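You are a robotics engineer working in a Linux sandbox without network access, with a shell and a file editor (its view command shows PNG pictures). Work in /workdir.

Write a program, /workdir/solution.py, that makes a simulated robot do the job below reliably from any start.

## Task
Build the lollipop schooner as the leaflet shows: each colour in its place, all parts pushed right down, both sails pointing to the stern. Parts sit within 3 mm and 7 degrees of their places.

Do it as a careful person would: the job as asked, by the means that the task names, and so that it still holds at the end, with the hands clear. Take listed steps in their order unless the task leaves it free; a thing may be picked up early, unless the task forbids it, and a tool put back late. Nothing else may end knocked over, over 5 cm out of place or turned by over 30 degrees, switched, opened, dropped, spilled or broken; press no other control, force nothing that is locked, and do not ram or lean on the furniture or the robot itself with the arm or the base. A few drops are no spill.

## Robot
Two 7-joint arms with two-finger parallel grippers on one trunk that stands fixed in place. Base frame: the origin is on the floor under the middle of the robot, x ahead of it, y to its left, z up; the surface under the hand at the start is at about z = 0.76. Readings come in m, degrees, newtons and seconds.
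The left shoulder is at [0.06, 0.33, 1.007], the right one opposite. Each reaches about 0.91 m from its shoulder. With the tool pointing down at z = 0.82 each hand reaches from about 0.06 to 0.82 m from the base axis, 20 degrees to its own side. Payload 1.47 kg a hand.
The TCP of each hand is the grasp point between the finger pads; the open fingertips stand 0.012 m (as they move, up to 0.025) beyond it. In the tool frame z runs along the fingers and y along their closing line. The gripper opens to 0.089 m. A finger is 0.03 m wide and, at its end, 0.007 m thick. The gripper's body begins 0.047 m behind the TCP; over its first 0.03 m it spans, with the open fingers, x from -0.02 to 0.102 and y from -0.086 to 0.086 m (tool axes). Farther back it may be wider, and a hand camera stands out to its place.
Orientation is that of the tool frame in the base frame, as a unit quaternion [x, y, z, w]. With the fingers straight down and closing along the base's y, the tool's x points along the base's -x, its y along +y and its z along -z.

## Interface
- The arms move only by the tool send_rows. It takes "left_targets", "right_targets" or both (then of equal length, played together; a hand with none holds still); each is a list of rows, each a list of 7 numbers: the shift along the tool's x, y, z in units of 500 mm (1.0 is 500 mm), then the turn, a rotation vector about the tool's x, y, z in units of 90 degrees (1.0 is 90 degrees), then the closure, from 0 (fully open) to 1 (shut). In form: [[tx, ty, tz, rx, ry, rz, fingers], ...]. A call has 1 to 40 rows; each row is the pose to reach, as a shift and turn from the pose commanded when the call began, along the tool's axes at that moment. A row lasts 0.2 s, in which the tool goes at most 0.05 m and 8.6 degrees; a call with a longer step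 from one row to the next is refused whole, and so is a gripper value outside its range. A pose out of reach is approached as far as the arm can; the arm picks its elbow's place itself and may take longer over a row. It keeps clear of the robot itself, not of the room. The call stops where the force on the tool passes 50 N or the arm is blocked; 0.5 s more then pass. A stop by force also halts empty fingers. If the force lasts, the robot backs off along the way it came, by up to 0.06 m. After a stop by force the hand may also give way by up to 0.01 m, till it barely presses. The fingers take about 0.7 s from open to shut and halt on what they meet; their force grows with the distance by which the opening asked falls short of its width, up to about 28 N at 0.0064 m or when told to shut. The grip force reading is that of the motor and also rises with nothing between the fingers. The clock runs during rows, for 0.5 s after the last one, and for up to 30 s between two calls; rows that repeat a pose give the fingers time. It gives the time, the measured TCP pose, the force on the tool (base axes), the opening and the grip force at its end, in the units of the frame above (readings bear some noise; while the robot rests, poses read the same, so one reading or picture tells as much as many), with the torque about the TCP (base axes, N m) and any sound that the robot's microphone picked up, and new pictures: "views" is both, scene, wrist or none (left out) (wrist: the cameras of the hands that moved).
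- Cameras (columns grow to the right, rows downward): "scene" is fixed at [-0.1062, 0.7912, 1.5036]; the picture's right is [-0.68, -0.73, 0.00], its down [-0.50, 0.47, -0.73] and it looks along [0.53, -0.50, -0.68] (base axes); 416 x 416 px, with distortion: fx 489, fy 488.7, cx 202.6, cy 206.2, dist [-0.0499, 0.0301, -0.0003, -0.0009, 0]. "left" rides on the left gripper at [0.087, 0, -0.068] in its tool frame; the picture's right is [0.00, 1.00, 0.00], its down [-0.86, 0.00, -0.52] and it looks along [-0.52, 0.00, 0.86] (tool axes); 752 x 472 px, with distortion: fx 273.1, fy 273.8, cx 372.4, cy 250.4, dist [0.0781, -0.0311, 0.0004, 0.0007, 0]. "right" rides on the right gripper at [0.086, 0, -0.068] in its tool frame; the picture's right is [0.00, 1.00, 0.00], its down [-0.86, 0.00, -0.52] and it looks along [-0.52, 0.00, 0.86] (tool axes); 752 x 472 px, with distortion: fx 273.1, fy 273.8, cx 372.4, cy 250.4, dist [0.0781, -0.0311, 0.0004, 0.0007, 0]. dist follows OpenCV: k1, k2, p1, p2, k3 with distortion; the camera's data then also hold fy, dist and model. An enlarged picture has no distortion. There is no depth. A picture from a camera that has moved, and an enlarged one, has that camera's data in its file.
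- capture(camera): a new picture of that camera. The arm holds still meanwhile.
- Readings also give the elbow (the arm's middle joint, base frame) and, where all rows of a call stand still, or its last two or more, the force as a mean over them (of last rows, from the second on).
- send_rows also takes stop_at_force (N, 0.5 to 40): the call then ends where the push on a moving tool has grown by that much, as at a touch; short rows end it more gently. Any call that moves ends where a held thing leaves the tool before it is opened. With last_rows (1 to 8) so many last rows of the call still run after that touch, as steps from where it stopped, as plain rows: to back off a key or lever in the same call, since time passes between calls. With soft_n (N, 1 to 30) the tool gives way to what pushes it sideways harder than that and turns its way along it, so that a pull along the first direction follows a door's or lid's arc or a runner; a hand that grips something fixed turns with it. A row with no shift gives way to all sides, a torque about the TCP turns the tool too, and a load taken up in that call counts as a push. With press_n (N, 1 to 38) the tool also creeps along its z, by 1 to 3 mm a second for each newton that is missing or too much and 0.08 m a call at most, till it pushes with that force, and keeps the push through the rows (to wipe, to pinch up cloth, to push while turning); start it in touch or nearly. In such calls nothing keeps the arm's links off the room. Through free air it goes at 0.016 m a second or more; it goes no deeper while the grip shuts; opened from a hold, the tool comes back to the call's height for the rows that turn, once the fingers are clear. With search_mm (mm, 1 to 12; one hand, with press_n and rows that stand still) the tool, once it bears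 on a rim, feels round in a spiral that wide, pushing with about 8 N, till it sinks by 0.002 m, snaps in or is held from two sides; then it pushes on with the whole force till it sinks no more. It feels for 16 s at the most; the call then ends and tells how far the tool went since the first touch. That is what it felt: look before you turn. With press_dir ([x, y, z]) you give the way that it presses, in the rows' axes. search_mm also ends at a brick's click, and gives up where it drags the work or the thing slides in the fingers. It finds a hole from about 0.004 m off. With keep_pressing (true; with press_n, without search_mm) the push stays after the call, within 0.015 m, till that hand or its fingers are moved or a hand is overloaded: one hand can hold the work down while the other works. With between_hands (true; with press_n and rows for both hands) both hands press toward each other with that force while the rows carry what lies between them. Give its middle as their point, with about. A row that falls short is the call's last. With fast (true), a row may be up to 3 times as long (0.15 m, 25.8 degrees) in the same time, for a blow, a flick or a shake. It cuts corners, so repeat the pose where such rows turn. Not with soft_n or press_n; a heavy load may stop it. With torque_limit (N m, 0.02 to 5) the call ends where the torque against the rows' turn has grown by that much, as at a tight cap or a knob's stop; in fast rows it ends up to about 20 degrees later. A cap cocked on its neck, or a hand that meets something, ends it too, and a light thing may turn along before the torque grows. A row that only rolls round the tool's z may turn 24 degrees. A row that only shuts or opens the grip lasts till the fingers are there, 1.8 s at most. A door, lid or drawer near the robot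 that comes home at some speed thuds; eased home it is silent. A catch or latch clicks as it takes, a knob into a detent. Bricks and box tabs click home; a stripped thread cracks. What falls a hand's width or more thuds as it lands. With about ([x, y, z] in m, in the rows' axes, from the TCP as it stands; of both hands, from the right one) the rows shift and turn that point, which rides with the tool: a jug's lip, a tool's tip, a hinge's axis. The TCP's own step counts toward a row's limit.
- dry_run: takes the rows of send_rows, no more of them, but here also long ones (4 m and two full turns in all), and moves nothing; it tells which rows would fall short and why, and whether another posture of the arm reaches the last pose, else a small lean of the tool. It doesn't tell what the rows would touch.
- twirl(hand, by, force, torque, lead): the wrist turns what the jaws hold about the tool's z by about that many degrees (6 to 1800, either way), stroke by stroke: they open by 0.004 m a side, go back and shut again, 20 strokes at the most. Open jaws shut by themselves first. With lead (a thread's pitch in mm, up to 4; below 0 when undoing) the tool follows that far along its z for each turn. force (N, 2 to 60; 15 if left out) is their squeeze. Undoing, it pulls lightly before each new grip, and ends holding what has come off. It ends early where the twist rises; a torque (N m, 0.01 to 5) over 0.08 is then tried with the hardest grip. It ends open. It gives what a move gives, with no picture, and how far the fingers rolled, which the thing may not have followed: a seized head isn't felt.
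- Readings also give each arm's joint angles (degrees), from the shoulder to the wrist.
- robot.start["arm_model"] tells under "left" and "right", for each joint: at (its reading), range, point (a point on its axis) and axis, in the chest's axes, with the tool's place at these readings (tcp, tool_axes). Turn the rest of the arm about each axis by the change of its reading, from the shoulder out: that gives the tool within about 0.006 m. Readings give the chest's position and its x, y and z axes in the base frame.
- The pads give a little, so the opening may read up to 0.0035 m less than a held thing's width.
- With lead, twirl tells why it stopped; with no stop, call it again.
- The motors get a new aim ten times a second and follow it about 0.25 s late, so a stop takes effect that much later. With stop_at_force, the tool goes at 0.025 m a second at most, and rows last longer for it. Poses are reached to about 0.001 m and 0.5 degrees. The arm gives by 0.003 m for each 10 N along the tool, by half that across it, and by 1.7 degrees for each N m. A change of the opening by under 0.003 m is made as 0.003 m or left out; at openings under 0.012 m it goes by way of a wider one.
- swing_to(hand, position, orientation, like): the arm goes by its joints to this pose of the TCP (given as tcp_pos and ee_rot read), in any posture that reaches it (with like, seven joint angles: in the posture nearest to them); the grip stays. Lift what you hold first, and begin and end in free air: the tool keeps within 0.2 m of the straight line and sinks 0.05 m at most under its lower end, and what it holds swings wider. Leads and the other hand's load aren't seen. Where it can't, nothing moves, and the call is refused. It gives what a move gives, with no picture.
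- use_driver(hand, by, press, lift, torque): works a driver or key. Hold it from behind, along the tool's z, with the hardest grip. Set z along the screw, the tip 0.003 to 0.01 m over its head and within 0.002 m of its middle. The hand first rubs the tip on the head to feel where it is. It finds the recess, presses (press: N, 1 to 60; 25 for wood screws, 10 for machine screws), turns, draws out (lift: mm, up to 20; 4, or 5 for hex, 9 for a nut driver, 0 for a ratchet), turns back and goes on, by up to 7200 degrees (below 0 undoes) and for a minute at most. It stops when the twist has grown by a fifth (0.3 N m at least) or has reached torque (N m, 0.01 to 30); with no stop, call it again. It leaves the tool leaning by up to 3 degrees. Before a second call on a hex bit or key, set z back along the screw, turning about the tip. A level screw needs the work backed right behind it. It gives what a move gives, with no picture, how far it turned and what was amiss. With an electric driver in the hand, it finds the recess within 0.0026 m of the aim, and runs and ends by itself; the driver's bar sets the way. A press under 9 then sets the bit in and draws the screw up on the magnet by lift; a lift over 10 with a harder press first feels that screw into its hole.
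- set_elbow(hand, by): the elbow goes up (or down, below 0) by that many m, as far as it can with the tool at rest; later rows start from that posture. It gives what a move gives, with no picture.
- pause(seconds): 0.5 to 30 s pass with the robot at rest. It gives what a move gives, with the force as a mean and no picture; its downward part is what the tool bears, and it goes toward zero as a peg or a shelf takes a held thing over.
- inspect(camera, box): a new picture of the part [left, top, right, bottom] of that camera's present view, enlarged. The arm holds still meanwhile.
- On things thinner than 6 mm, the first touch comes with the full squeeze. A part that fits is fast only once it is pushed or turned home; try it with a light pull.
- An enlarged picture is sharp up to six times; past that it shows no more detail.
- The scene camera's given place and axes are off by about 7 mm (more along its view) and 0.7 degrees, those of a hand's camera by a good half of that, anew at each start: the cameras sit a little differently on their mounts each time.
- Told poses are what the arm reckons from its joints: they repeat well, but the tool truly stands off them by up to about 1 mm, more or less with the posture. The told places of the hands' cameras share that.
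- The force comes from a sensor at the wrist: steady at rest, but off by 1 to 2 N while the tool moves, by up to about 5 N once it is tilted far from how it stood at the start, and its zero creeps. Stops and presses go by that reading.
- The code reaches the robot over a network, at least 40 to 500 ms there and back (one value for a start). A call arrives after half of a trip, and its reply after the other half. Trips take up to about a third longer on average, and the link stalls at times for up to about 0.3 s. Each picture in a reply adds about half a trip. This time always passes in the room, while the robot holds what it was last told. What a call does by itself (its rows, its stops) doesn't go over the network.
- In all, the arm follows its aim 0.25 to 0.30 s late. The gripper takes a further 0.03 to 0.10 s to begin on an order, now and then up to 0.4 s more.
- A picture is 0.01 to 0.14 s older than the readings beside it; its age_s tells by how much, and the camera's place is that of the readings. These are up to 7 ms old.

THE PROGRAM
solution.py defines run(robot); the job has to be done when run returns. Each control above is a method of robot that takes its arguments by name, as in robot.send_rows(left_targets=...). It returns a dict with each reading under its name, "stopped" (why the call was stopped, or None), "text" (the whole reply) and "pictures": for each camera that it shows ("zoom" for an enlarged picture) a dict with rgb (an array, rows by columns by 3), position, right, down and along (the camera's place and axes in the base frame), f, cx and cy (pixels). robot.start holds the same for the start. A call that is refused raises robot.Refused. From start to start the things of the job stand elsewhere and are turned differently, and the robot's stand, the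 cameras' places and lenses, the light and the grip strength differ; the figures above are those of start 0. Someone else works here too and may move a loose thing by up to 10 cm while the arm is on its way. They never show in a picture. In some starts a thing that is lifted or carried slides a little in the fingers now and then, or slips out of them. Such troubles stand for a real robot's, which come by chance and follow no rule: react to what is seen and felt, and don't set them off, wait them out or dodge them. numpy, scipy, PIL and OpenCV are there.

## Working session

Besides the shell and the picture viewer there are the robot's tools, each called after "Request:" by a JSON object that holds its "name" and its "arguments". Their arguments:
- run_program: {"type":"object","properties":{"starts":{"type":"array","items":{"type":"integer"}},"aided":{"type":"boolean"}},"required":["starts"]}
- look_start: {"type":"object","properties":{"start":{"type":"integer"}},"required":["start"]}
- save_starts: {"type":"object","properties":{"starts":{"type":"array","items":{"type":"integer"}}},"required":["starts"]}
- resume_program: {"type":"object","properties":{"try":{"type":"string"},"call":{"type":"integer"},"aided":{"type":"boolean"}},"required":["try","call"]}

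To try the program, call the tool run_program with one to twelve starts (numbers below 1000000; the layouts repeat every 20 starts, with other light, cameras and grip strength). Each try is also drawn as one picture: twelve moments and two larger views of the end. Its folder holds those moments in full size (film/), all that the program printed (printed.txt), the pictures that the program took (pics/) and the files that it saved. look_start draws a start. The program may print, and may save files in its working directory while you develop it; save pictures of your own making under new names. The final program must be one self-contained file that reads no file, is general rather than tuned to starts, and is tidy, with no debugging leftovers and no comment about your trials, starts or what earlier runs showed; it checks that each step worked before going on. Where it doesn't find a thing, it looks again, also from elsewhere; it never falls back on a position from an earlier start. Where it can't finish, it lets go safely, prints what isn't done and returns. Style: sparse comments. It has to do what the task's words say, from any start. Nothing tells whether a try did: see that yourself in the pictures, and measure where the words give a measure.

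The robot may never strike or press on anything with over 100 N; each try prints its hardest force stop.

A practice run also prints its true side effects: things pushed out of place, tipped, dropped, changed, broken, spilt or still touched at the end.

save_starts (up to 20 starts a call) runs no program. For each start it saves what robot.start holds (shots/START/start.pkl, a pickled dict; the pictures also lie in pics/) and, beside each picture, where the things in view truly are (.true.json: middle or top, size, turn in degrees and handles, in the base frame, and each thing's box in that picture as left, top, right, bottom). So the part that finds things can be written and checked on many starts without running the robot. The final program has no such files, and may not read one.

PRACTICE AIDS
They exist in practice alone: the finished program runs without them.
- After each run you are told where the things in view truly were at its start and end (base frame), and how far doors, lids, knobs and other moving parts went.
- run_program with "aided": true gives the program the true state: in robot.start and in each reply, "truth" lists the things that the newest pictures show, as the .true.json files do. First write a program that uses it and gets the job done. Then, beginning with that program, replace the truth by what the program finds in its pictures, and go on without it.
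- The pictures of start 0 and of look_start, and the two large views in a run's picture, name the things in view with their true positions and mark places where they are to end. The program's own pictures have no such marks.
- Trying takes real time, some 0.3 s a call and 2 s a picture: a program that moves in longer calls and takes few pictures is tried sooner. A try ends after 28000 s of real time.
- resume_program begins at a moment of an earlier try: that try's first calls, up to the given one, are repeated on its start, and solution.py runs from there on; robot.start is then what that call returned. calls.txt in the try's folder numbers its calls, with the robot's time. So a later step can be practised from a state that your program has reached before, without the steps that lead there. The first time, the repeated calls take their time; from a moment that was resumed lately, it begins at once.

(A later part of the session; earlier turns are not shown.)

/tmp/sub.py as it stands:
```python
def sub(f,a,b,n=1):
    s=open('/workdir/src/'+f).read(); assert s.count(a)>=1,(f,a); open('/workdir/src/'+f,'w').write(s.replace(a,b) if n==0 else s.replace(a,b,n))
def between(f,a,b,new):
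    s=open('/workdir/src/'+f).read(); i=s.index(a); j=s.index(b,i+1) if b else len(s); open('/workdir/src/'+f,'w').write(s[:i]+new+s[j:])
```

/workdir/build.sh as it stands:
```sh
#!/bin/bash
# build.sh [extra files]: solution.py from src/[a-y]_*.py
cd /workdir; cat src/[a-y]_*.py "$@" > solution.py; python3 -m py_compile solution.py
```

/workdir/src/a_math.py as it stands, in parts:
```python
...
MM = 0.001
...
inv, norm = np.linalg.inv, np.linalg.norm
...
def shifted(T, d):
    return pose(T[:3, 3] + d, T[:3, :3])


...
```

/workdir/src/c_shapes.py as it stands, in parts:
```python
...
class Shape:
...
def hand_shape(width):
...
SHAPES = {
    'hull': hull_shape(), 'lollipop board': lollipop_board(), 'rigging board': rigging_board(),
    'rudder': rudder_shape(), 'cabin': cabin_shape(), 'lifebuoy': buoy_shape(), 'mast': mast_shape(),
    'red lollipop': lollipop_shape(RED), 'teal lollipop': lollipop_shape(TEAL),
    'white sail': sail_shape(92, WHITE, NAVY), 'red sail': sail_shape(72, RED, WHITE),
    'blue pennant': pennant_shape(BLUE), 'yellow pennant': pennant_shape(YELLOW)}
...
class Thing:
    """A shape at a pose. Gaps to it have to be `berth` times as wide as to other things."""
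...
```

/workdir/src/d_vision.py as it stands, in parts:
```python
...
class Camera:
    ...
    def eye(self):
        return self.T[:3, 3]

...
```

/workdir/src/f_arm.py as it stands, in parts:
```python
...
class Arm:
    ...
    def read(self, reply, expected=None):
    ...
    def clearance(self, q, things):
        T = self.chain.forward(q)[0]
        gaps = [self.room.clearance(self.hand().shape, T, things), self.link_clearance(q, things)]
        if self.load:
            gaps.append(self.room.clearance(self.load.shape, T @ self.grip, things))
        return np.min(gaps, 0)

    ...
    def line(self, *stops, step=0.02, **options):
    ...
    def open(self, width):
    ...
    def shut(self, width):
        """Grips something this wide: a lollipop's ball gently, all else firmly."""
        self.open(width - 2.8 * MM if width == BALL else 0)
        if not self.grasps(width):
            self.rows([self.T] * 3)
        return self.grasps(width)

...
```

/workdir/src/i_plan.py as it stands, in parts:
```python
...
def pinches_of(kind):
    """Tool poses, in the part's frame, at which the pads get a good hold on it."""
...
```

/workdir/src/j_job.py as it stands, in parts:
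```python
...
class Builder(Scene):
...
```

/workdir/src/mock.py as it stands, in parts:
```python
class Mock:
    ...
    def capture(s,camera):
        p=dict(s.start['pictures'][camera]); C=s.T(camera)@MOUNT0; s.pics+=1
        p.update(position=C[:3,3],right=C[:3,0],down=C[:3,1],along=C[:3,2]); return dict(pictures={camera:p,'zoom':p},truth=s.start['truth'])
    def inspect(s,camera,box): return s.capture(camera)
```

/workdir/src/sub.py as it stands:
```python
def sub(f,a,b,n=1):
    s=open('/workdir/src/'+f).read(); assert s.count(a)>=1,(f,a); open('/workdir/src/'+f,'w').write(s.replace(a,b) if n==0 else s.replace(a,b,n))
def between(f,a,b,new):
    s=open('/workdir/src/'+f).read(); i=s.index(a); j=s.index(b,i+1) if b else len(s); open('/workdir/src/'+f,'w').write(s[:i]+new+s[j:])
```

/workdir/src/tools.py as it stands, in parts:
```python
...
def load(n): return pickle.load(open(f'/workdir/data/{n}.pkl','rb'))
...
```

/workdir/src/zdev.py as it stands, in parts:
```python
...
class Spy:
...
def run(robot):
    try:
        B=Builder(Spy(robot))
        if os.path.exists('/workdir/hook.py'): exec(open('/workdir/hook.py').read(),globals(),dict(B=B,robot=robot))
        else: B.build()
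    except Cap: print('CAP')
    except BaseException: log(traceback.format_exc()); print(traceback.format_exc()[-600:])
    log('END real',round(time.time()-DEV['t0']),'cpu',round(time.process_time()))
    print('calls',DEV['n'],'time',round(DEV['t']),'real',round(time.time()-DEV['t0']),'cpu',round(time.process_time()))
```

View /workdir/v/a.jpg

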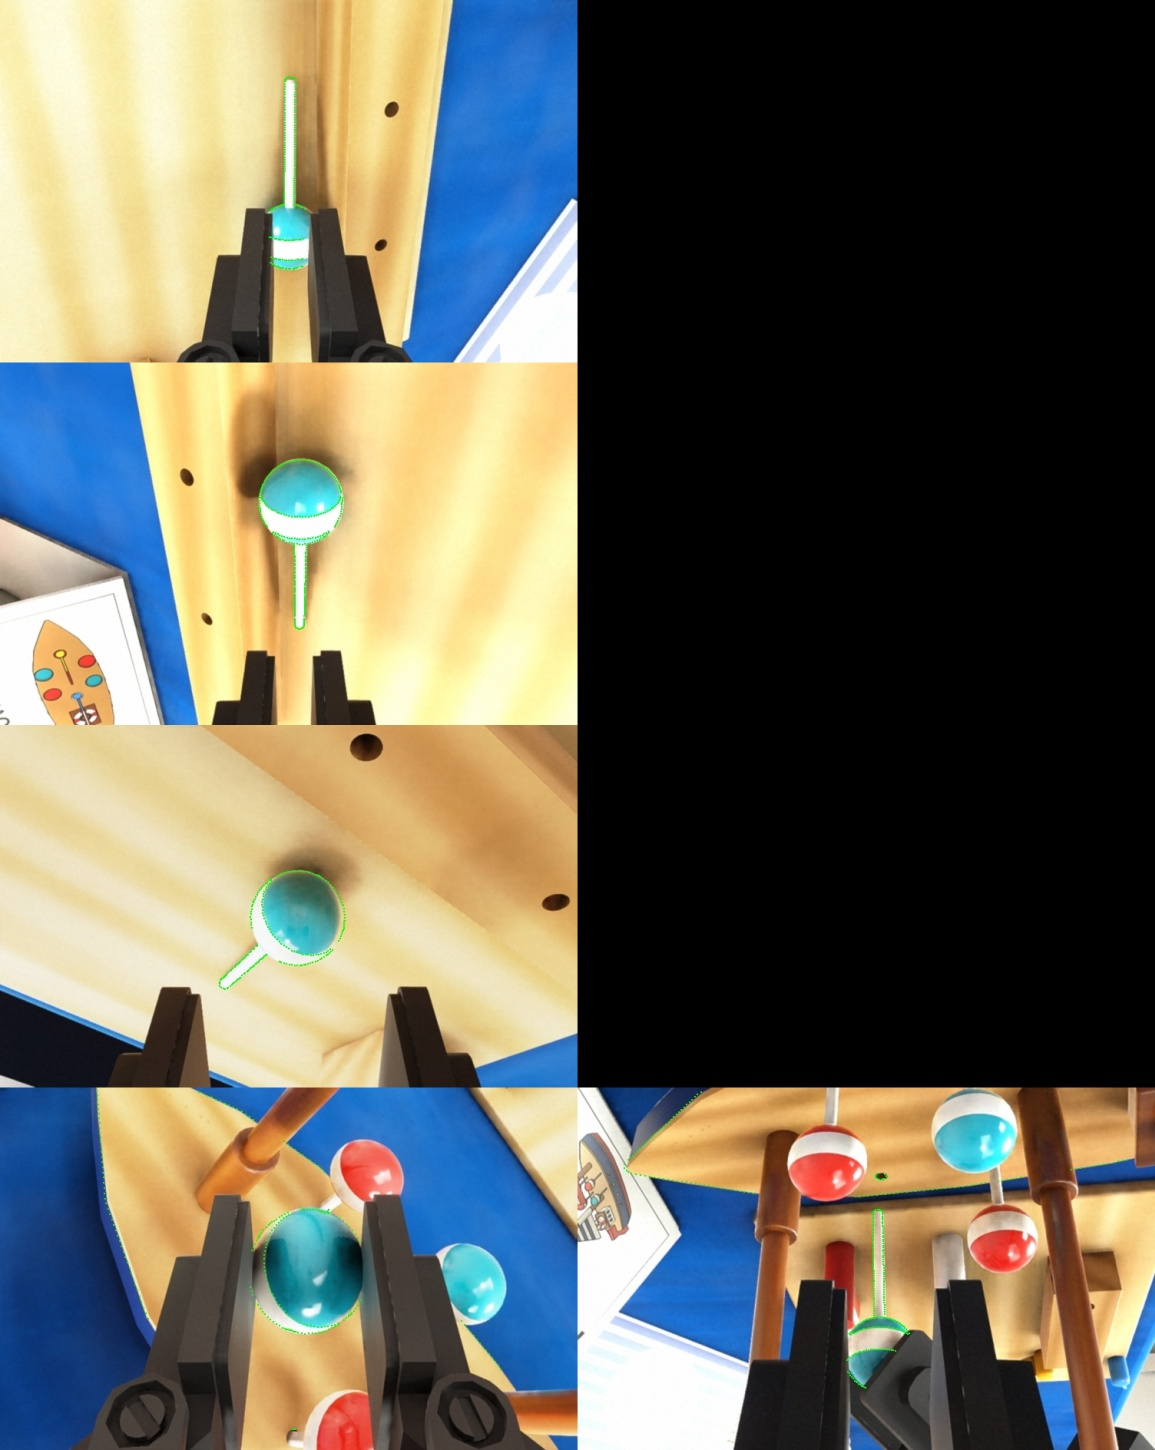

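```bash
cd /workdir; sed -n '352,366p' runs/028_start20/calls.txt; ls runs/028_start20 | grep -v state; ls runs/028_start20/pics | wc -l; grep -n 'inspect\|capture' runs/028_start20/calls.txt | awk '{print NR": "$0}' | sed -n '85,125p' | tr '\n' ' '
```

```text
352 683.0 s send_rows
353 684.5 s swing_to
354 686.3 s swing_to
355 688.2 s swing_to
356 690.5 s swing_to
357 690.6 s inspect
358 694.1 s send_rows
359 695.2 s send_rows
360 698.5 s send_rows
361 705.2 s swing_to
362 707.0 s swing_to
363 708.8 s swing_to
364 712.1 s send_rows
365 713.2 s send_rows
366 715.3 s send_rows
calls.txt
film
film.png
log.txt
ov
pics
printed.txt
solution.py
288
85: 305:305 591.3 s capture 86: 309:309 603.4 s inspect 87: 316:316 617.8 s inspect 88: 319:319 624.9 s inspect 89: 321:321 626.8 s inspect 90: 323:323 630.4 s inspect 91: 327:327 637.6 s inspect 92: 330:330 641.5 s inspect 93: 336:336 651.7 s inspect 94: 341:341 660.2 s capture 95: 343:343 663.5 s capture 96: 345:345 666.8 s capture 97: 350:350 676.1 s capture 98: 357:357 690.6 s inspect 99: 372:372 726.7 s capture 100: 374:374 730.8 s capture 101: 376:376 733.2 s capture 102: 379:379 741.1 s capture 103: 386:386 758.4 s inspect 104: 396:396 777.2 s inspect 105: 399:399 785.4 s inspect 106: 401:401 787.5 s inspect 107: 404:404 793.3 s inspect 108: 408:408 800.4 s inspect 109: 409:409 800.9 s inspect 110: 419:419 817.4 s inspect 111: 429:429 836.0 s inspect 112: 432:432 841.7 s inspect 113: 434:434 843.8 s inspect 114: 435:435 844.3 s inspect 115: 439:439 855.9 s inspect 116: 441:441 857.7 s inspect 117: 445:445 865.9 s inspect 118: 455:455 883.9 s inspect 119: 458:458 889.4 s inspect 120: 460:460 891.5 s inspect 121: 461:461 892.0 s inspect 122: 465:465 903.1 s inspect 123: 467:467 906.2 s inspect 124: 473:473 918.0 s inspect 125: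 483:483 936.0 s inspect 
```

```bash
cd /workdir; cat > hook.py <<'E'
a=B.arms[0]; print('w',a.width,a.closure,a.T[:3,3]); a.closure=1.0
def snap(tag):
    p=a.robot.capture(camera='left')['pictures']['left']; cv2.imwrite(f'ov/{tag}.jpg',p['rgb'][...,::-1]); print(tag,(a.T[:3,3]*1e3).round(1),a.force,round(a.width*1e3,2),a.squeeze)
snap('00'); T=a.T
a.line(shifted(T,-0.048*Z),step=0.005); snap('48')
for d in (51,53,55,57,59):
    a.line(shifted(T,-d*MM*Z),step=0.002); snap(str(d))
E
sed -i "s/exec(open('\/workdir\/hook.py').read(),globals(),dict(B=B,robot=robot))/exec(open('\/workdir\/hook.py').read(),dict(globals(),B=B,robot=robot))/" src/zdev.py; ./build.sh src/zdev.py
```

```text
(no output)
```

Request:
{"name": "resume_program", "arguments": {"try": "028_start20", "call": 363, "aided": true}}

```text
start 20: the program ran to its end; ended at 712 s after 0 calls; force stops 0; side effects: boat lollipop broken; boat lollipop is still touched; picture: runs/029_start20/film.png
truly, at the start (base frame, m): boat hull middle [0.454, 0.245, 0.789], turned 10.0 degrees; mast middle [0.381, 0.524, 0.867], turned -88.0 degrees; red sail middle [0.529, 0.442, 0.817], turned -88.0 degrees; yellow pennant middle [0.411, 0.579, 0.779], turned -171.0 degrees; mast middle [0.383, 0.449, 0.867], turned -88.0 degrees; white sail middle [0.463, 0.449, 0.817], turned -88.0 degrees; blue pennant middle [0.332, 0.611, 0.779], turned -73.0 degrees; red lollipop middle [0.502, 0.009, 0.782], turned -16.0 degrees; teal lollipop middle [0.484, -0.072, 0.778], turned -14.0 degrees; teal lollipop middle [0.494, -0.095, 0.778], turned 170.0 degrees; red lollipop middle [0.528, -0.125, 0.811], turned -89.0 degrees; white cabin middle [0.425, 0.023, 0.786], turned 24.0 degrees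; small lifebuoy middle [0.456, -0.139, 0.775], turned 69.0 degrees; red rudder middle [0.401, -0.076, 0.775], turned -105.0 degrees; rigging board middle [0.452, 0.507, 0.782], turned -88.0 degrees; lollipop board middle [0.453, -0.096, 0.785], turned -89.0 degrees
truly, at the end (base frame, m): boat hull middle [0.454, 0.246, 0.789], turned 10.0 degrees; mast middle [0.429, 0.242, 0.881], turned -129.0 degrees; red sail middle [0.529, 0.442, 0.817], turned -88.0 degrees; yellow pennant middle [0.411, 0.579, 0.779], turned -171.0 degrees; mast middle [0.53, 0.258, 0.881], turned -55.0 degrees; white sail middle [0.463, 0.45, 0.817], turned -88.0 degrees; blue pennant middle [0.332, 0.611, 0.779], turned -73.0 degrees; red lollipop middle [0.516, 0.087, 0.769], turned -33.0 degrees; teal lollipop middle [0.456, 0.213, 0.825], turned -166.0 degrees; teal lollipop middle [0.444, -0.106, 0.832], turned -95.0 degrees; red lollipop middle [0.446, 0.278, 0.825], turned -146.0 degrees; white cabin middle [0.372, 0.232, 0.827], turned 9.0 degrees; small lifebuoy middle [0.372, 0.232, 0.842], turned -169.0 degrees; red rudder middle [0.306, 0.221, 0.799], turned 9.0 degrees; lollipop board middle [0.453, -0.096, 0.785], turned -89.0 degrees; striped menu card middle [0.677, -0.254, 0.799], turned -121.0 degrees
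Traceback (most recent call last):
  File "solution.py", line 2499, in run
    B=Builder(Spy(robot))
  File "solution.py", line 1786, in __init__
    self.arms = left, right = [Arm(robot, side, self.room) for side in ('left', 'right')]
                               ~~~^^^^^^^^^^^^^^^^^^^^^^^^
  File "solution.py", line 816, in __init__
    self.lens = start['pictures'][side]
                ~~~~~~~~~~~~~~~~~^^^^^^
KeyError: 'left'

calls 0 time 0 real 411 cpu 1
```

```bash
cd /workdir; ls runs/029_start20 runs/029_start20/film; python3 -c "
from PIL import Image
a=Image.open('runs/029_start20/film.png'); print(a.size); a.convert('RGB').save('v/a.jpg')"
```

```text
runs/029_start20:
calls.txt
film
film.png
log.txt
ov
printed.txt
solution.py

runs/029_start20/film:
00_0s.png
01_25s.png
02_69s.png
03_104s.png
04_132s.png
05_175s.png
06_227s.png
07_283s.png
08_357s.png
09_476s.png
10_594s.png
11_712s.png
(1280, 1000)
```

View /workdir/v/a.jpg

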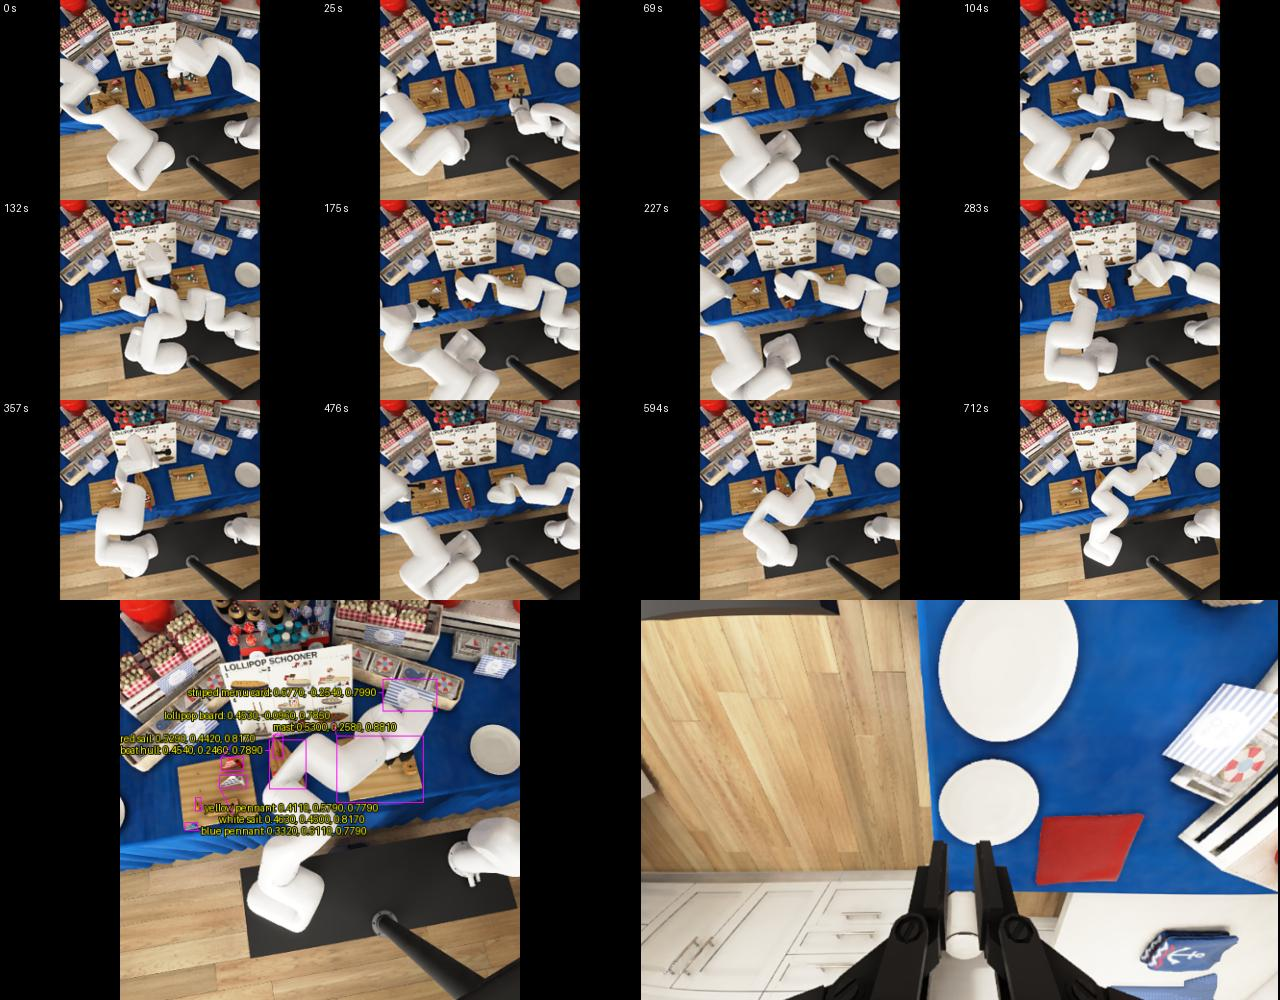

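```bash
cd /workdir; python3 - <<'E'
exec(open('/workdir/src/sub.py').read())
sub('zdev.py',"""        B=Builder(Spy(robot))
""","""        if 'left' not in robot.start.get('pictures',{}) or 'right' not in robot.start['pictures']:
            robot.start['pictures']={c:robot.capture(camera=c)['pictures'][c] for c in ('left','right')}
        B=Builder(Spy(robot))
""")
E
cat > hook.py <<'E'
a=B.arms[0]; print('w',a.width,a.closure,a.T[:3,3]); a.closure=1.0
def snap(tag):
    p=a.robot.capture(camera='left')['pictures']['left']; cv2.imwrite(f'ov/{tag}.jpg',p['rgb'][...,::-1]); print(tag,(a.T[:3,3]*1e3).round(1),a.force,round(a.width*1e3,2),a.squeeze)
snap('00'); T=a.T
a.line(shifted(T,0.15*Z),step=0.02); snap('up')
E
./build.sh src/zdev.py
```

```text
(no output)
```

Request:
{"name": "resume_program", "arguments": {"try": "028_start20", "call": 363, "aided": true}}

```text
start 20: the program ran to its end; ended at 716 s after 5 calls; force stops 0; side effects: boat lollipop broken; boat lollipop is still touched; picture: runs/030_start20/film.png
truly, at the start (base frame, m): boat hull middle [0.454, 0.245, 0.789], turned 10.0 degrees; mast middle [0.381, 0.524, 0.867], turned -88.0 degrees; red sail middle [0.529, 0.442, 0.817], turned -88.0 degrees; yellow pennant middle [0.411, 0.579, 0.779], turned -171.0 degrees; mast middle [0.383, 0.449, 0.867], turned -88.0 degrees; white sail middle [0.463, 0.449, 0.817], turned -88.0 degrees; blue pennant middle [0.332, 0.611, 0.779], turned -73.0 degrees; red lollipop middle [0.502, 0.009, 0.782], turned -16.0 degrees; teal lollipop middle [0.484, -0.072, 0.778], turned -14.0 degrees; teal lollipop middle [0.494, -0.095, 0.778], turned 170.0 degrees; red lollipop middle [0.528, -0.125, 0.811], turned -89.0 degrees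; white cabin middle [0.425, 0.023, 0.786], turned 24.0 degrees; small lifebuoy middle [0.456, -0.139, 0.775], turned 69.0 degrees; red rudder middle [0.401, -0.076, 0.775], turned -105.0 degrees; rigging board middle [0.452, 0.507, 0.782], turned -88.0 degrees; lollipop board middle [0.453, -0.096, 0.785], turned -89.0 degrees
truly, at the end (base frame, m): boat hull middle [0.454, 0.246, 0.789], turned 10.0 degrees; mast middle [0.429, 0.242, 0.881], turned -129.0 degrees; red sail middle [0.529, 0.442, 0.817], turned -88.0 degrees; yellow pennant middle [0.411, 0.579, 0.779], turned -171.0 degrees; mast middle [0.53, 0.258, 0.881], turned -55.0 degrees; white sail middle [0.463, 0.45, 0.817], turned -88.0 degrees; blue pennant middle [0.332, 0.611, 0.779], turned -73.0 degrees; red lollipop middle [0.516, 0.087, 0.769], turned -33.0 degrees; teal lollipop middle [0.456, 0.213, 0.825], turned -166.0 degrees; teal lollipop middle [0.444, -0.106, 0.983], turned -95.0 degrees; red lollipop middle [0.446, 0.278, 0.825], turned -146.0 degrees; white cabin middle [0.372, 0.232, 0.827], turned 9.0 degrees; small lifebuoy middle [0.372, 0.232, 0.842], turned -169.0 degrees; red rudder middle [0.306, 0.221, 0.799], turned 9.0 degrees; lollipop board middle [0.453, -0.096, 0.785], turned -89.0 degrees; striped menu card middle [0.677, -0.254, 0.799], turned -121.0 degrees
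w 0.0037 0.9583333333333334 [ 0.4 -0.1  0.9]
00 [ 435.3 -112.2  855.7] [-0.3 -0.3 -0.4] 3.7 26.0
up [ 435.3 -112.2 1005.7] [ 0.   0.  -0.7] 3.7 25.3
calls 3 time 716 real 8 cpu 1
```

```bash
cd /workdir; python3 -c "
import cv2,numpy as np
a=[cv2.imread(f'runs/030_start20/ov/{t}.jpg') for t in ('00','up')]; cv2.imwrite('v/a.jpg',np.hstack(a))"
```

```text
(no output)
```

View /workdir/v/a.jpg

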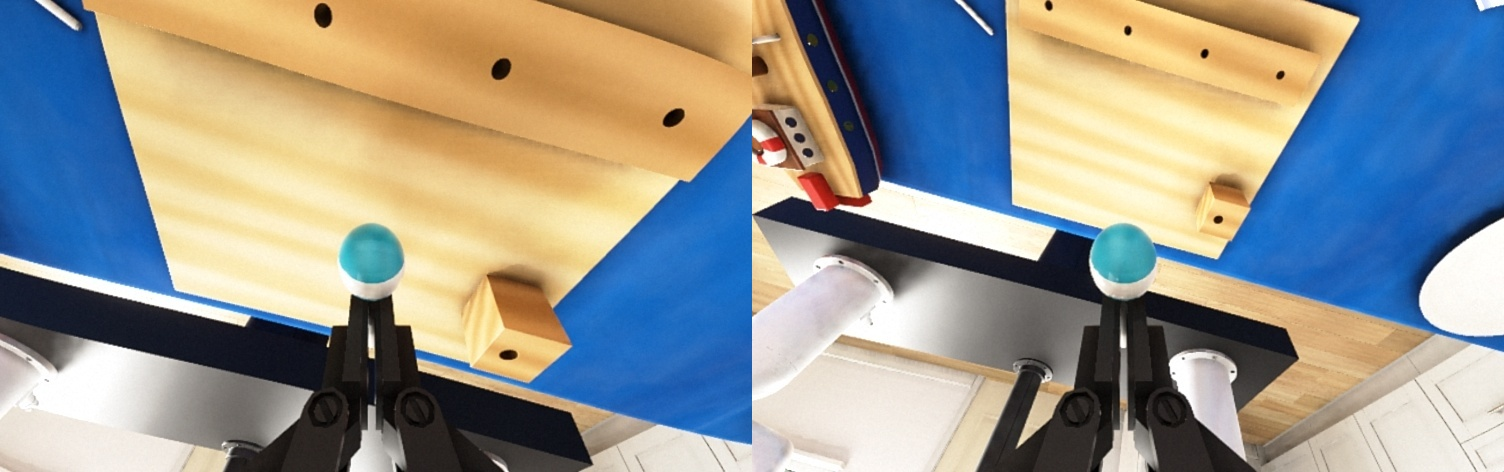

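```bash
cd /workdir; cat > hook.py <<'E'
a=B.arms[0]; print('w',a.width,a.closure,a.T[:3,3],a.T[:3,2])
ims=[]
def snap(tag):
    r=a.robot.inspect(camera='left',box=[272,190,472,350]); p=r['pictures']['zoom']; ims.append(cv2.resize(p['rgb'][...,::-1],(500,400))); print(tag,(a.T[:3,3]*1e3).round(1),a.force,round(a.width*1e3,2),a.squeeze,[(np.round(np.array(u['centre'])*1e3,1),u['tilt']) for u in r.get('truth',[]) if 'teal' in u['name']])
snap('00'); T=a.T
a.shut(0.004); snap('shut')
for d in (2,6,15,55):
    a.line(shifted(T,d*MM*Z),step=0.005); snap(str(d))
cv2.imwrite('ov/a.jpg',np.vstack([np.hstack(ims[:3]),np.hstack(ims[3:])]))
E
```

```text
(no output)
```

Request:
{"name": "resume_program", "arguments": {"try": "028_start20", "call": 358, "aided": true}}

```text
start 20: the program ran to its end; ended at 707 s after 13 calls; force stops 0; side effects: boat lollipop broken; boat lollipop is still touched; picture: runs/031_start20/film.png
truly, at the start (base frame, m): boat hull middle [0.454, 0.245, 0.789], turned 10.0 degrees; mast middle [0.381, 0.524, 0.867], turned -88.0 degrees; red sail middle [0.529, 0.442, 0.817], turned -88.0 degrees; yellow pennant middle [0.411, 0.579, 0.779], turned -171.0 degrees; mast middle [0.383, 0.449, 0.867], turned -88.0 degrees; white sail middle [0.463, 0.449, 0.817], turned -88.0 degrees; blue pennant middle [0.332, 0.611, 0.779], turned -73.0 degrees; red lollipop middle [0.502, 0.009, 0.782], turned -16.0 degrees; teal lollipop middle [0.484, -0.072, 0.778], turned -14.0 degrees; teal lollipop middle [0.494, -0.095, 0.778], turned 170.0 degrees; red lollipop middle [0.528, -0.125, 0.811], turned -89.0 degrees; white cabin middle [0.425, 0.023, 0.786], turned 24.0 degrees; small lifebuoy middle [0.456, -0.139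, 0.775], turned 69.0 degrees; red rudder middle [0.401, -0.076, 0.775], turned -105.0 degrees; rigging board middle [0.452, 0.507, 0.782], turned -88.0 degrees; lollipop board middle [0.453, -0.096, 0.785], turned -89.0 degrees
truly, at the end (base frame, m): boat hull middle [0.454, 0.246, 0.789], turned 10.0 degrees; mast middle [0.429, 0.242, 0.881], turned -129.0 degrees; red sail middle [0.529, 0.442, 0.817], turned -88.0 degrees; yellow pennant middle [0.411, 0.579, 0.779], turned -171.0 degrees; mast middle [0.53, 0.258, 0.881], turned -55.0 degrees; white sail middle [0.463, 0.45, 0.817], turned -88.0 degrees; blue pennant middle [0.332, 0.611, 0.779], turned -73.0 degrees; red lollipop middle [0.516, 0.087, 0.769], turned -33.0 degrees; teal lollipop middle [0.456, 0.213, 0.825], turned -166.0 degrees; teal lollipop middle [0.495, -0.095, 0.833], turned 168.0 degrees; red lollipop middle [0.446, 0.278, 0.825], turned -146.0 degrees; white cabin middle [0.372, 0.232, 0.827], turned 9.0 degrees; small lifebuoy middle [0.372, 0.232, 0.842], turned -169.0 degrees; red rudder middle [0.306, 0.221, 0.799], turned 9.0 degrees; lollipop board middle [0.453, -0.096, 0.785], turned -89.0 degrees; striped menu card middle [0.677, -0.254, 0.799], turned -121.0 degrees
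w 0.0092 0.8963963963963963 [ 0.5 -0.1  0.8] [ 0.5  0.1 -0.8]
00 [482.4 -86.3 796.7] [ 0.2  0.7 -0.1] 9.2 0.2 [(array([456., 213., 825.]), 0), (array([495., -95., 778.]), 80)]
shut [482.4 -86.3 796.7] [ 0.1  0.7 -0.2] 3.7 25.2 [(array([456., 213., 825.]), 0), (array([496., -95., 778.]), 80)]
2 [482.4 -86.3 798.7] [ 0.2  0.4 -0.7] 3.7 25.4 [(array([456., 213., 825.]), 0), (array([495., -96., 780.]), 80)]
6 [482.4 -86.3 802.7] [ 0.   0.6 -0.8] 3.7 25.6 [(array([456., 213., 825.]), 0), (array([495., -96., 785.]), 80)]
15 [482.4 -86.3 811.7] [ 0.3  0.7 -0.7] 3.7 25.3 [(array([456., 213., 825.]), 0), (array([496., -96., 793.]), 80)]
55 [482.4 -86.3 851.7] [ 0.3  0.8 -0.8] 3.7 25.1 [(array([456., 213., 825.]), 0), (array([495., -95., 833.]), 80)]
calls 11 time 707 real 408 cpu 1
```

View /workdir/runs/031_start20/ov/a.jpg

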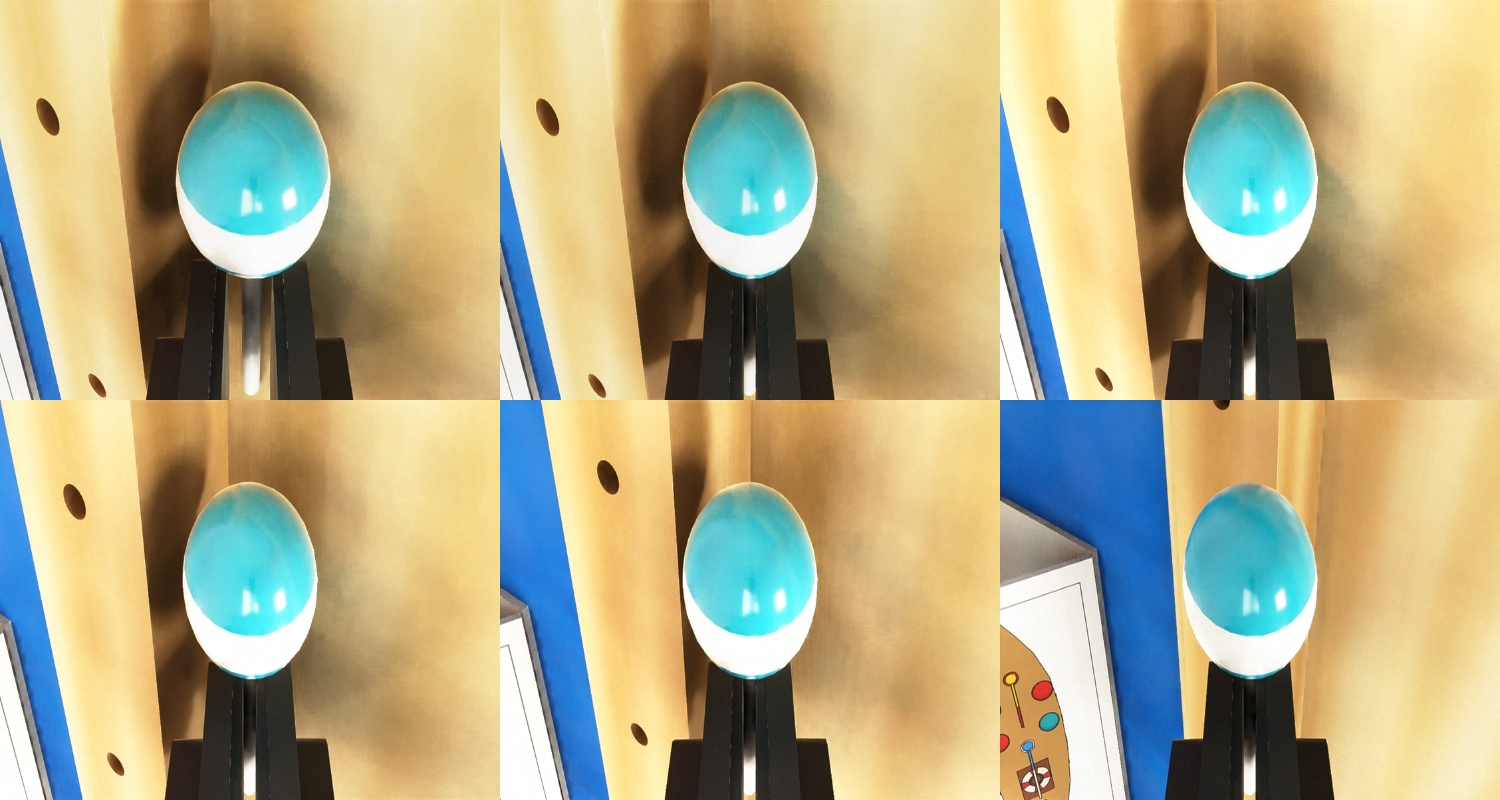

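```bash
cd /workdir; cat > hook.py <<'E'
a=B.arms[0]; S=pickle.load(open('/workdir/runs/028_start20/state340.pkl','rb')); P=[t[1] for t in S['missing'] if 'teal' in t[0]][0]
ax=P[:3,2]; print('ball',P[:3,3]*1e3,ax,'tool in part',(inv(P)@a.T)[:3]*[1,1,1,1e3])
L=Thing('teal lollipop',P,Shape(SHAPES['teal lollipop'].pieces[:3]))
ims=[]
def snap(tag):
    r=a.robot.inspect(camera='left',box=[272,190,472,350]); p=r['pictures']['zoom']; ims.append(cv2.resize(p['rgb'][...,::-1],(375,300))); print(tag,(a.T[:3,3]*1e3).round(1),a.force,round(a.width*1e3,2),a.squeeze,'gap',clearance(hand_shape(0.004),a.T[None],[L],0.03)*1e3)
T=a.T
for d in (15,10,6,3):
    a.line(shifted(T,-ax*d*MM*[1,1,0]),step=0.003); snap(f'{d}open'); a.shut(0.004); snap(f'{d}shut'); a.open(0.0095)
cv2.imwrite('ov/a.jpg',np.vstack([np.hstack(ims[0::2]),np.hstack(ims[1::2])]))
E
```

```text
(no output)
```

Request:
{"name": "resume_program", "arguments": {"try": "028_start20", "call": 358, "aided": true}}

```text
start 20: the program ran to its end; ended at 720 s after 26 calls; force stops 0; side effects: boat lollipop broken; boat lollipop is still touched; picture: runs/032_start20/film.png
truly, at the start (base frame, m): boat hull middle [0.454, 0.245, 0.789], turned 10.0 degrees; mast middle [0.381, 0.524, 0.867], turned -88.0 degrees; red sail middle [0.529, 0.442, 0.817], turned -88.0 degrees; yellow pennant middle [0.411, 0.579, 0.779], turned -171.0 degrees; mast middle [0.383, 0.449, 0.867], turned -88.0 degrees; white sail middle [0.463, 0.449, 0.817], turned -88.0 degrees; blue pennant middle [0.332, 0.611, 0.779], turned -73.0 degrees; red lollipop middle [0.502, 0.009, 0.782], turned -16.0 degrees; teal lollipop middle [0.484, -0.072, 0.778], turned -14.0 degrees; teal lollipop middle [0.494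, -0.095, 0.778], turned 170.0 degrees; red lollipop middle [0.528, -0.125, 0.811], turned -89.0 degrees; white cabin middle [0.425, 0.023, 0.786], turned 24.0 degrees; small lifebuoy middle [0.456, -0.139, 0.775], turned 69.0 degrees; red rudder middle [0.401, -0.076, 0.775], turned -105.0 degrees; rigging board middle [0.452, 0.507, 0.782], turned -88.0 degrees; lollipop board middle [0.453, -0.096, 0.785], turned -89.0 degrees
truly, at the end (base frame, m): boat hull middle [0.454, 0.246, 0.789], turned 10.0 degrees; mast middle [0.429, 0.242, 0.881], turned -129.0 degrees; red sail middle [0.529, 0.442, 0.817], turned -88.0 degrees; yellow pennant middle [0.411, 0.579, 0.779], turned -171.0 degrees; mast middle [0.53, 0.258, 0.881], turned -55.0 degrees; white sail middle [0.463, 0.45, 0.817], turned -88.0 degrees; blue pennant middle [0.332, 0.611, 0.779], turned -73.0 degrees; red lollipop middle [0.516, 0.087, 0.769], turned -33.0 degrees; teal lollipop middle [0.456, 0.213, 0.825], turned -166.0 degrees; teal lollipop middle [0.503, -0.099, 0.778], turned 154.0 degrees; red lollipop middle [0.446, 0.278, 0.825], turned -146.0 degrees; white cabin middle [0.372, 0.232, 0.827], turned 9.0 degrees; small lifebuoy middle [0.372, 0.232, 0.842], turned -169.0 degrees; red rudder middle [0.306, 0.221, 0.799], turned 9.0 degrees; lollipop board middle [0.454, -0.096, 0.785], turned -89.0 degrees; striped menu card middle [0.677, -0.254, 0.799], turned -121.0 degrees
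ball [ 493.7 -119.8  783.3] [-0.1 -1.   0.2] tool in part [[ -0.2   0.7  -0.6  17.1]
 [  0.2   0.7   0.7 -16.1]
 [  1.    0.   -0.3 -29.6]]
15open [483.7 -71.6 796.7] [ 0.2  0.7 -0.4] 9.2 0.0 gap [20.8]
15shut [483.7 -71.6 796.7] [ 0.   0.8 -0.7] 0.0 20.1 gap [20.8]
10open [483.3 -76.5 796.7] [ 0.   0.8 -0.2] 9.9 0.1 gap [15.9]
10shut [483.3 -76.5 796.7] [0.2 1.2 0.5] 0.0 22.4 gap [15.9]
6open [482.9 -80.4 796.7] [ 0.3  0.6 -0.2] 9.9 0.1 gap [12.]
6shut [482.6 -81.  798.2] [-0.3  1.7  2.3] 0.0 22.8 gap [11.6]
3open [482.7 -83.4 796.7] [0.1 1.1 1.1] 9.9 0.1 gap [9.1]
3shut [483.  -83.1 798.4] [-0.5  1.4  3.2] 0.0 21.6 gap [9.6]
calls 24 time 720 real 25 cpu 1
```

View /workdir/runs/032_start20/ov/a.jpg

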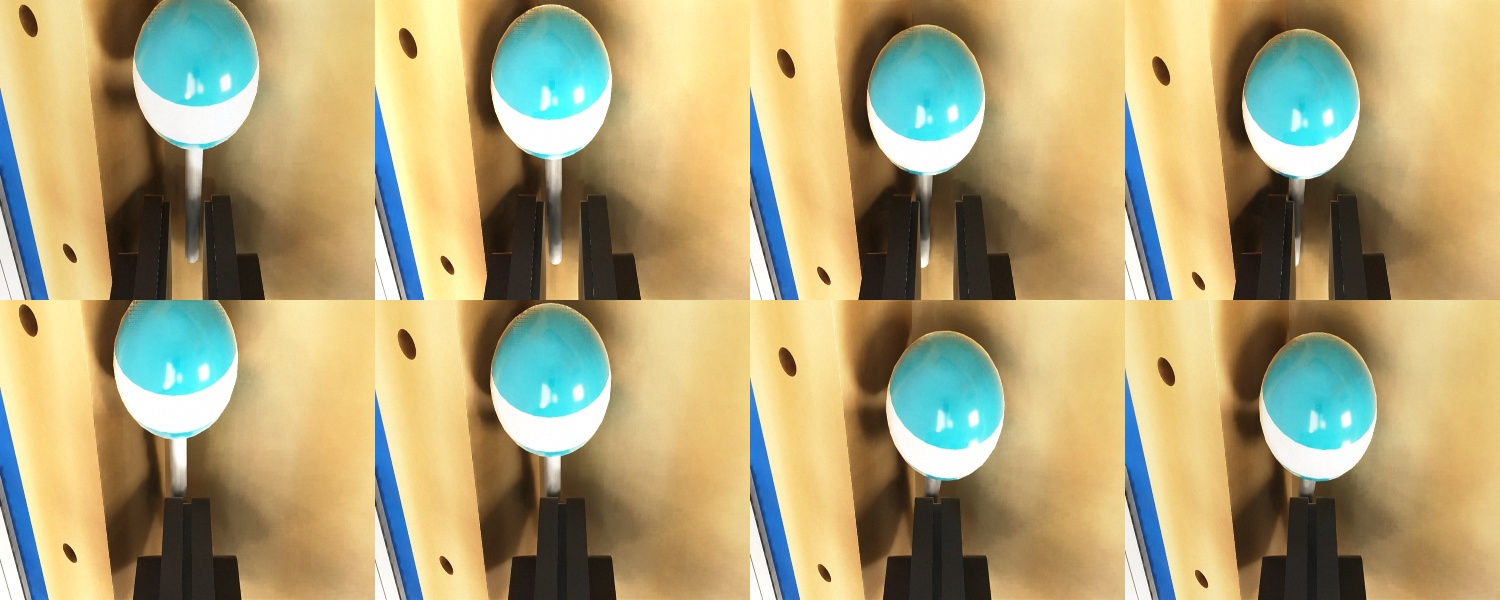

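```bash
cd /workdir; sed -i 's/for d in (15,10,6,3):/for d in (7,5,3,1.5,0):/; s/-ax\*d\*MM\*\[1,1,0\]/-ax*d*MM/; s/(375,300)/(300,240)/' hook.py; cat >> hook.py <<'E'
for im in ims:
    m=(im[...,0].astype(int)-im[...,2]>50); print(m.sum(1).max(),end=' ')
p=pinches_of('teal lollipop'); k=p.widths<0.005; L.T=np.eye(4)
for at in ([22.4,0,-66],[16.4,0,-51],[19.4,0,-39],[16.2,0,-65.1],[1.9,0,-50.5],[23.7,0,-29.5]):
    j=norm(p.tools[:,:3,3]*1e3-at,axis=1)<0.15; print(at,clearance(hand_shape(0.004),p.tools[j],[L],0.04)*1e3,p.tools[j][:,2,2])
E
```

```text
(no output)
```

Request:
{"name": "resume_program", "arguments": {"try": "028_start20", "call": 358, "aided": true}}

```text
start 20: the program ran to its end; ended at 719 s after 27 calls; force stops 0; side effects: boat lollipop broken; picture: runs/033_start20/film.png
truly, at the start (base frame, m): boat hull middle [0.454, 0.245, 0.789], turned 10.0 degrees; mast middle [0.381, 0.524, 0.867], turned -88.0 degrees; red sail middle [0.529, 0.442, 0.817], turned -88.0 degrees; yellow pennant middle [0.411, 0.579, 0.779], turned -171.0 degrees; mast middle [0.383, 0.449, 0.867], turned -88.0 degrees; white sail middle [0.463, 0.449, 0.817], turned -88.0 degrees; blue pennant middle [0.332, 0.611, 0.779], turned -73.0 degrees; red lollipop middle [0.502, 0.009, 0.782], turned -16.0 degrees; teal lollipop middle [0.484, -0.072, 0.778], turned -14.0 degrees; teal lollipop middle [0.494, -0.095, 0.778], turned 170.0 degrees; red lollipop middle [0.528, -0.125, 0.811], turned -89.0 degrees; white cabin middle [0.425, 0.023, 0.786], turned 24.0 degrees; small lifebuoy middle [0.456, -0.139, 0.775], turned 69.0 degrees; red rudder middle [0.401, -0.076, 0.775], turned -105.0 degrees; rigging board middle [0.452, 0.507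, 0.782], turned -88.0 degrees; lollipop board middle [0.453, -0.096, 0.785], turned -89.0 degrees
truly, at the end (base frame, m): boat hull middle [0.454, 0.246, 0.789], turned 10.0 degrees; mast middle [0.429, 0.242, 0.881], turned -129.0 degrees; red sail middle [0.529, 0.442, 0.817], turned -88.0 degrees; yellow pennant middle [0.411, 0.579, 0.779], turned -171.0 degrees; mast middle [0.53, 0.258, 0.881], turned -55.0 degrees; white sail middle [0.463, 0.45, 0.817], turned -88.0 degrees; blue pennant middle [0.332, 0.611, 0.779], turned -73.0 degrees; red lollipop middle [0.516, 0.087, 0.769], turned -33.0 degrees; teal lollipop middle [0.456, 0.213, 0.825], turned -166.0 degrees; teal lollipop middle [0.496, -0.095, 0.778], turned 168.0 degrees; red lollipop middle [0.446, 0.278, 0.825], turned -146.0 degrees; white cabin middle [0.372, 0.232, 0.827], turned 9.0 degrees; small lifebuoy middle [0.372, 0.232, 0.842], turned -169.0 degrees; red rudder middle [0.306, 0.221, 0.799], turned 9.0 degrees; lollipop board middle [0.453, -0.096, 0.785], turned -89.0 degrees; striped menu card middle [0.677, -0.254, 0.799], turned -121.0 degrees
ball [ 493.7 -119.8  783.3] [-0.1 -1.   0.2] tool in part [[ -0.2   0.7  -0.6  17.1]
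 [  0.2   0.7   0.7 -16.1]
 [  1.    0.   -0.3 -29.6]]
7open [483.  -79.4 795.5] [ 0.2  0.7 -0.3] 9.2 0.0 gap [12.9]
7shut [483.  -79.4 795.5] [ 0.1  0.7 -0.3] 3.7 25.4 gap [12.9]
5open [482.8 -81.4 795.9] [ 0.3  0.7 -0.5] 9.9 0.1 gap [11.]
5shut [482.8 -81.4 795.9] [ 0.1  0.7 -0.4] 3.7 25.0 gap [11.]
3open [482.7 -83.4 796.2] [ 0.2  0.6 -0.6] 9.9 0.0 gap [9.]
3shut [482.7 -83.4 796.2] [ 0.4  0.8 -0.1] 3.7 25.6 gap [9.]
1.5open [482.5 -84.8 796.4] [ 0.1  0.7 -0.3] 9.9 0.2 gap [7.6]
1.5shut [482.5 -84.8 796.4] [0.3 0.8 0.1] 3.7 24.8 gap [7.6]
0open [482.4 -86.3 796.7] [ 0.3  0.7 -0.5] 9.9 0.1 gap [6.1]
0shut [482.4 -86.3 796.7] [ 0.2  0.5 -0.3] 3.7 25.1 gap [6.1]
93 80 85 80 85 80 85 80 88 81 [22.4, 0, -66] [37.6 37.6] [-0. -0.]
[16.4, 0, -51] [22.7 22.7] [-0. -0.]
[19.4, 0, -39] [10.8 10.8] [-0. -0.]
[16.2, 0, -65.1] [31.2 31.2] [0.3 0.3]
[1.9, 0, -50.5] [14.7 14.7] [0.5 0.5]
[23.7, 0, -29.5] [6.5 6.5] [-0.3 -0.3]
calls 25 time 719 real 26 cpu 1
```

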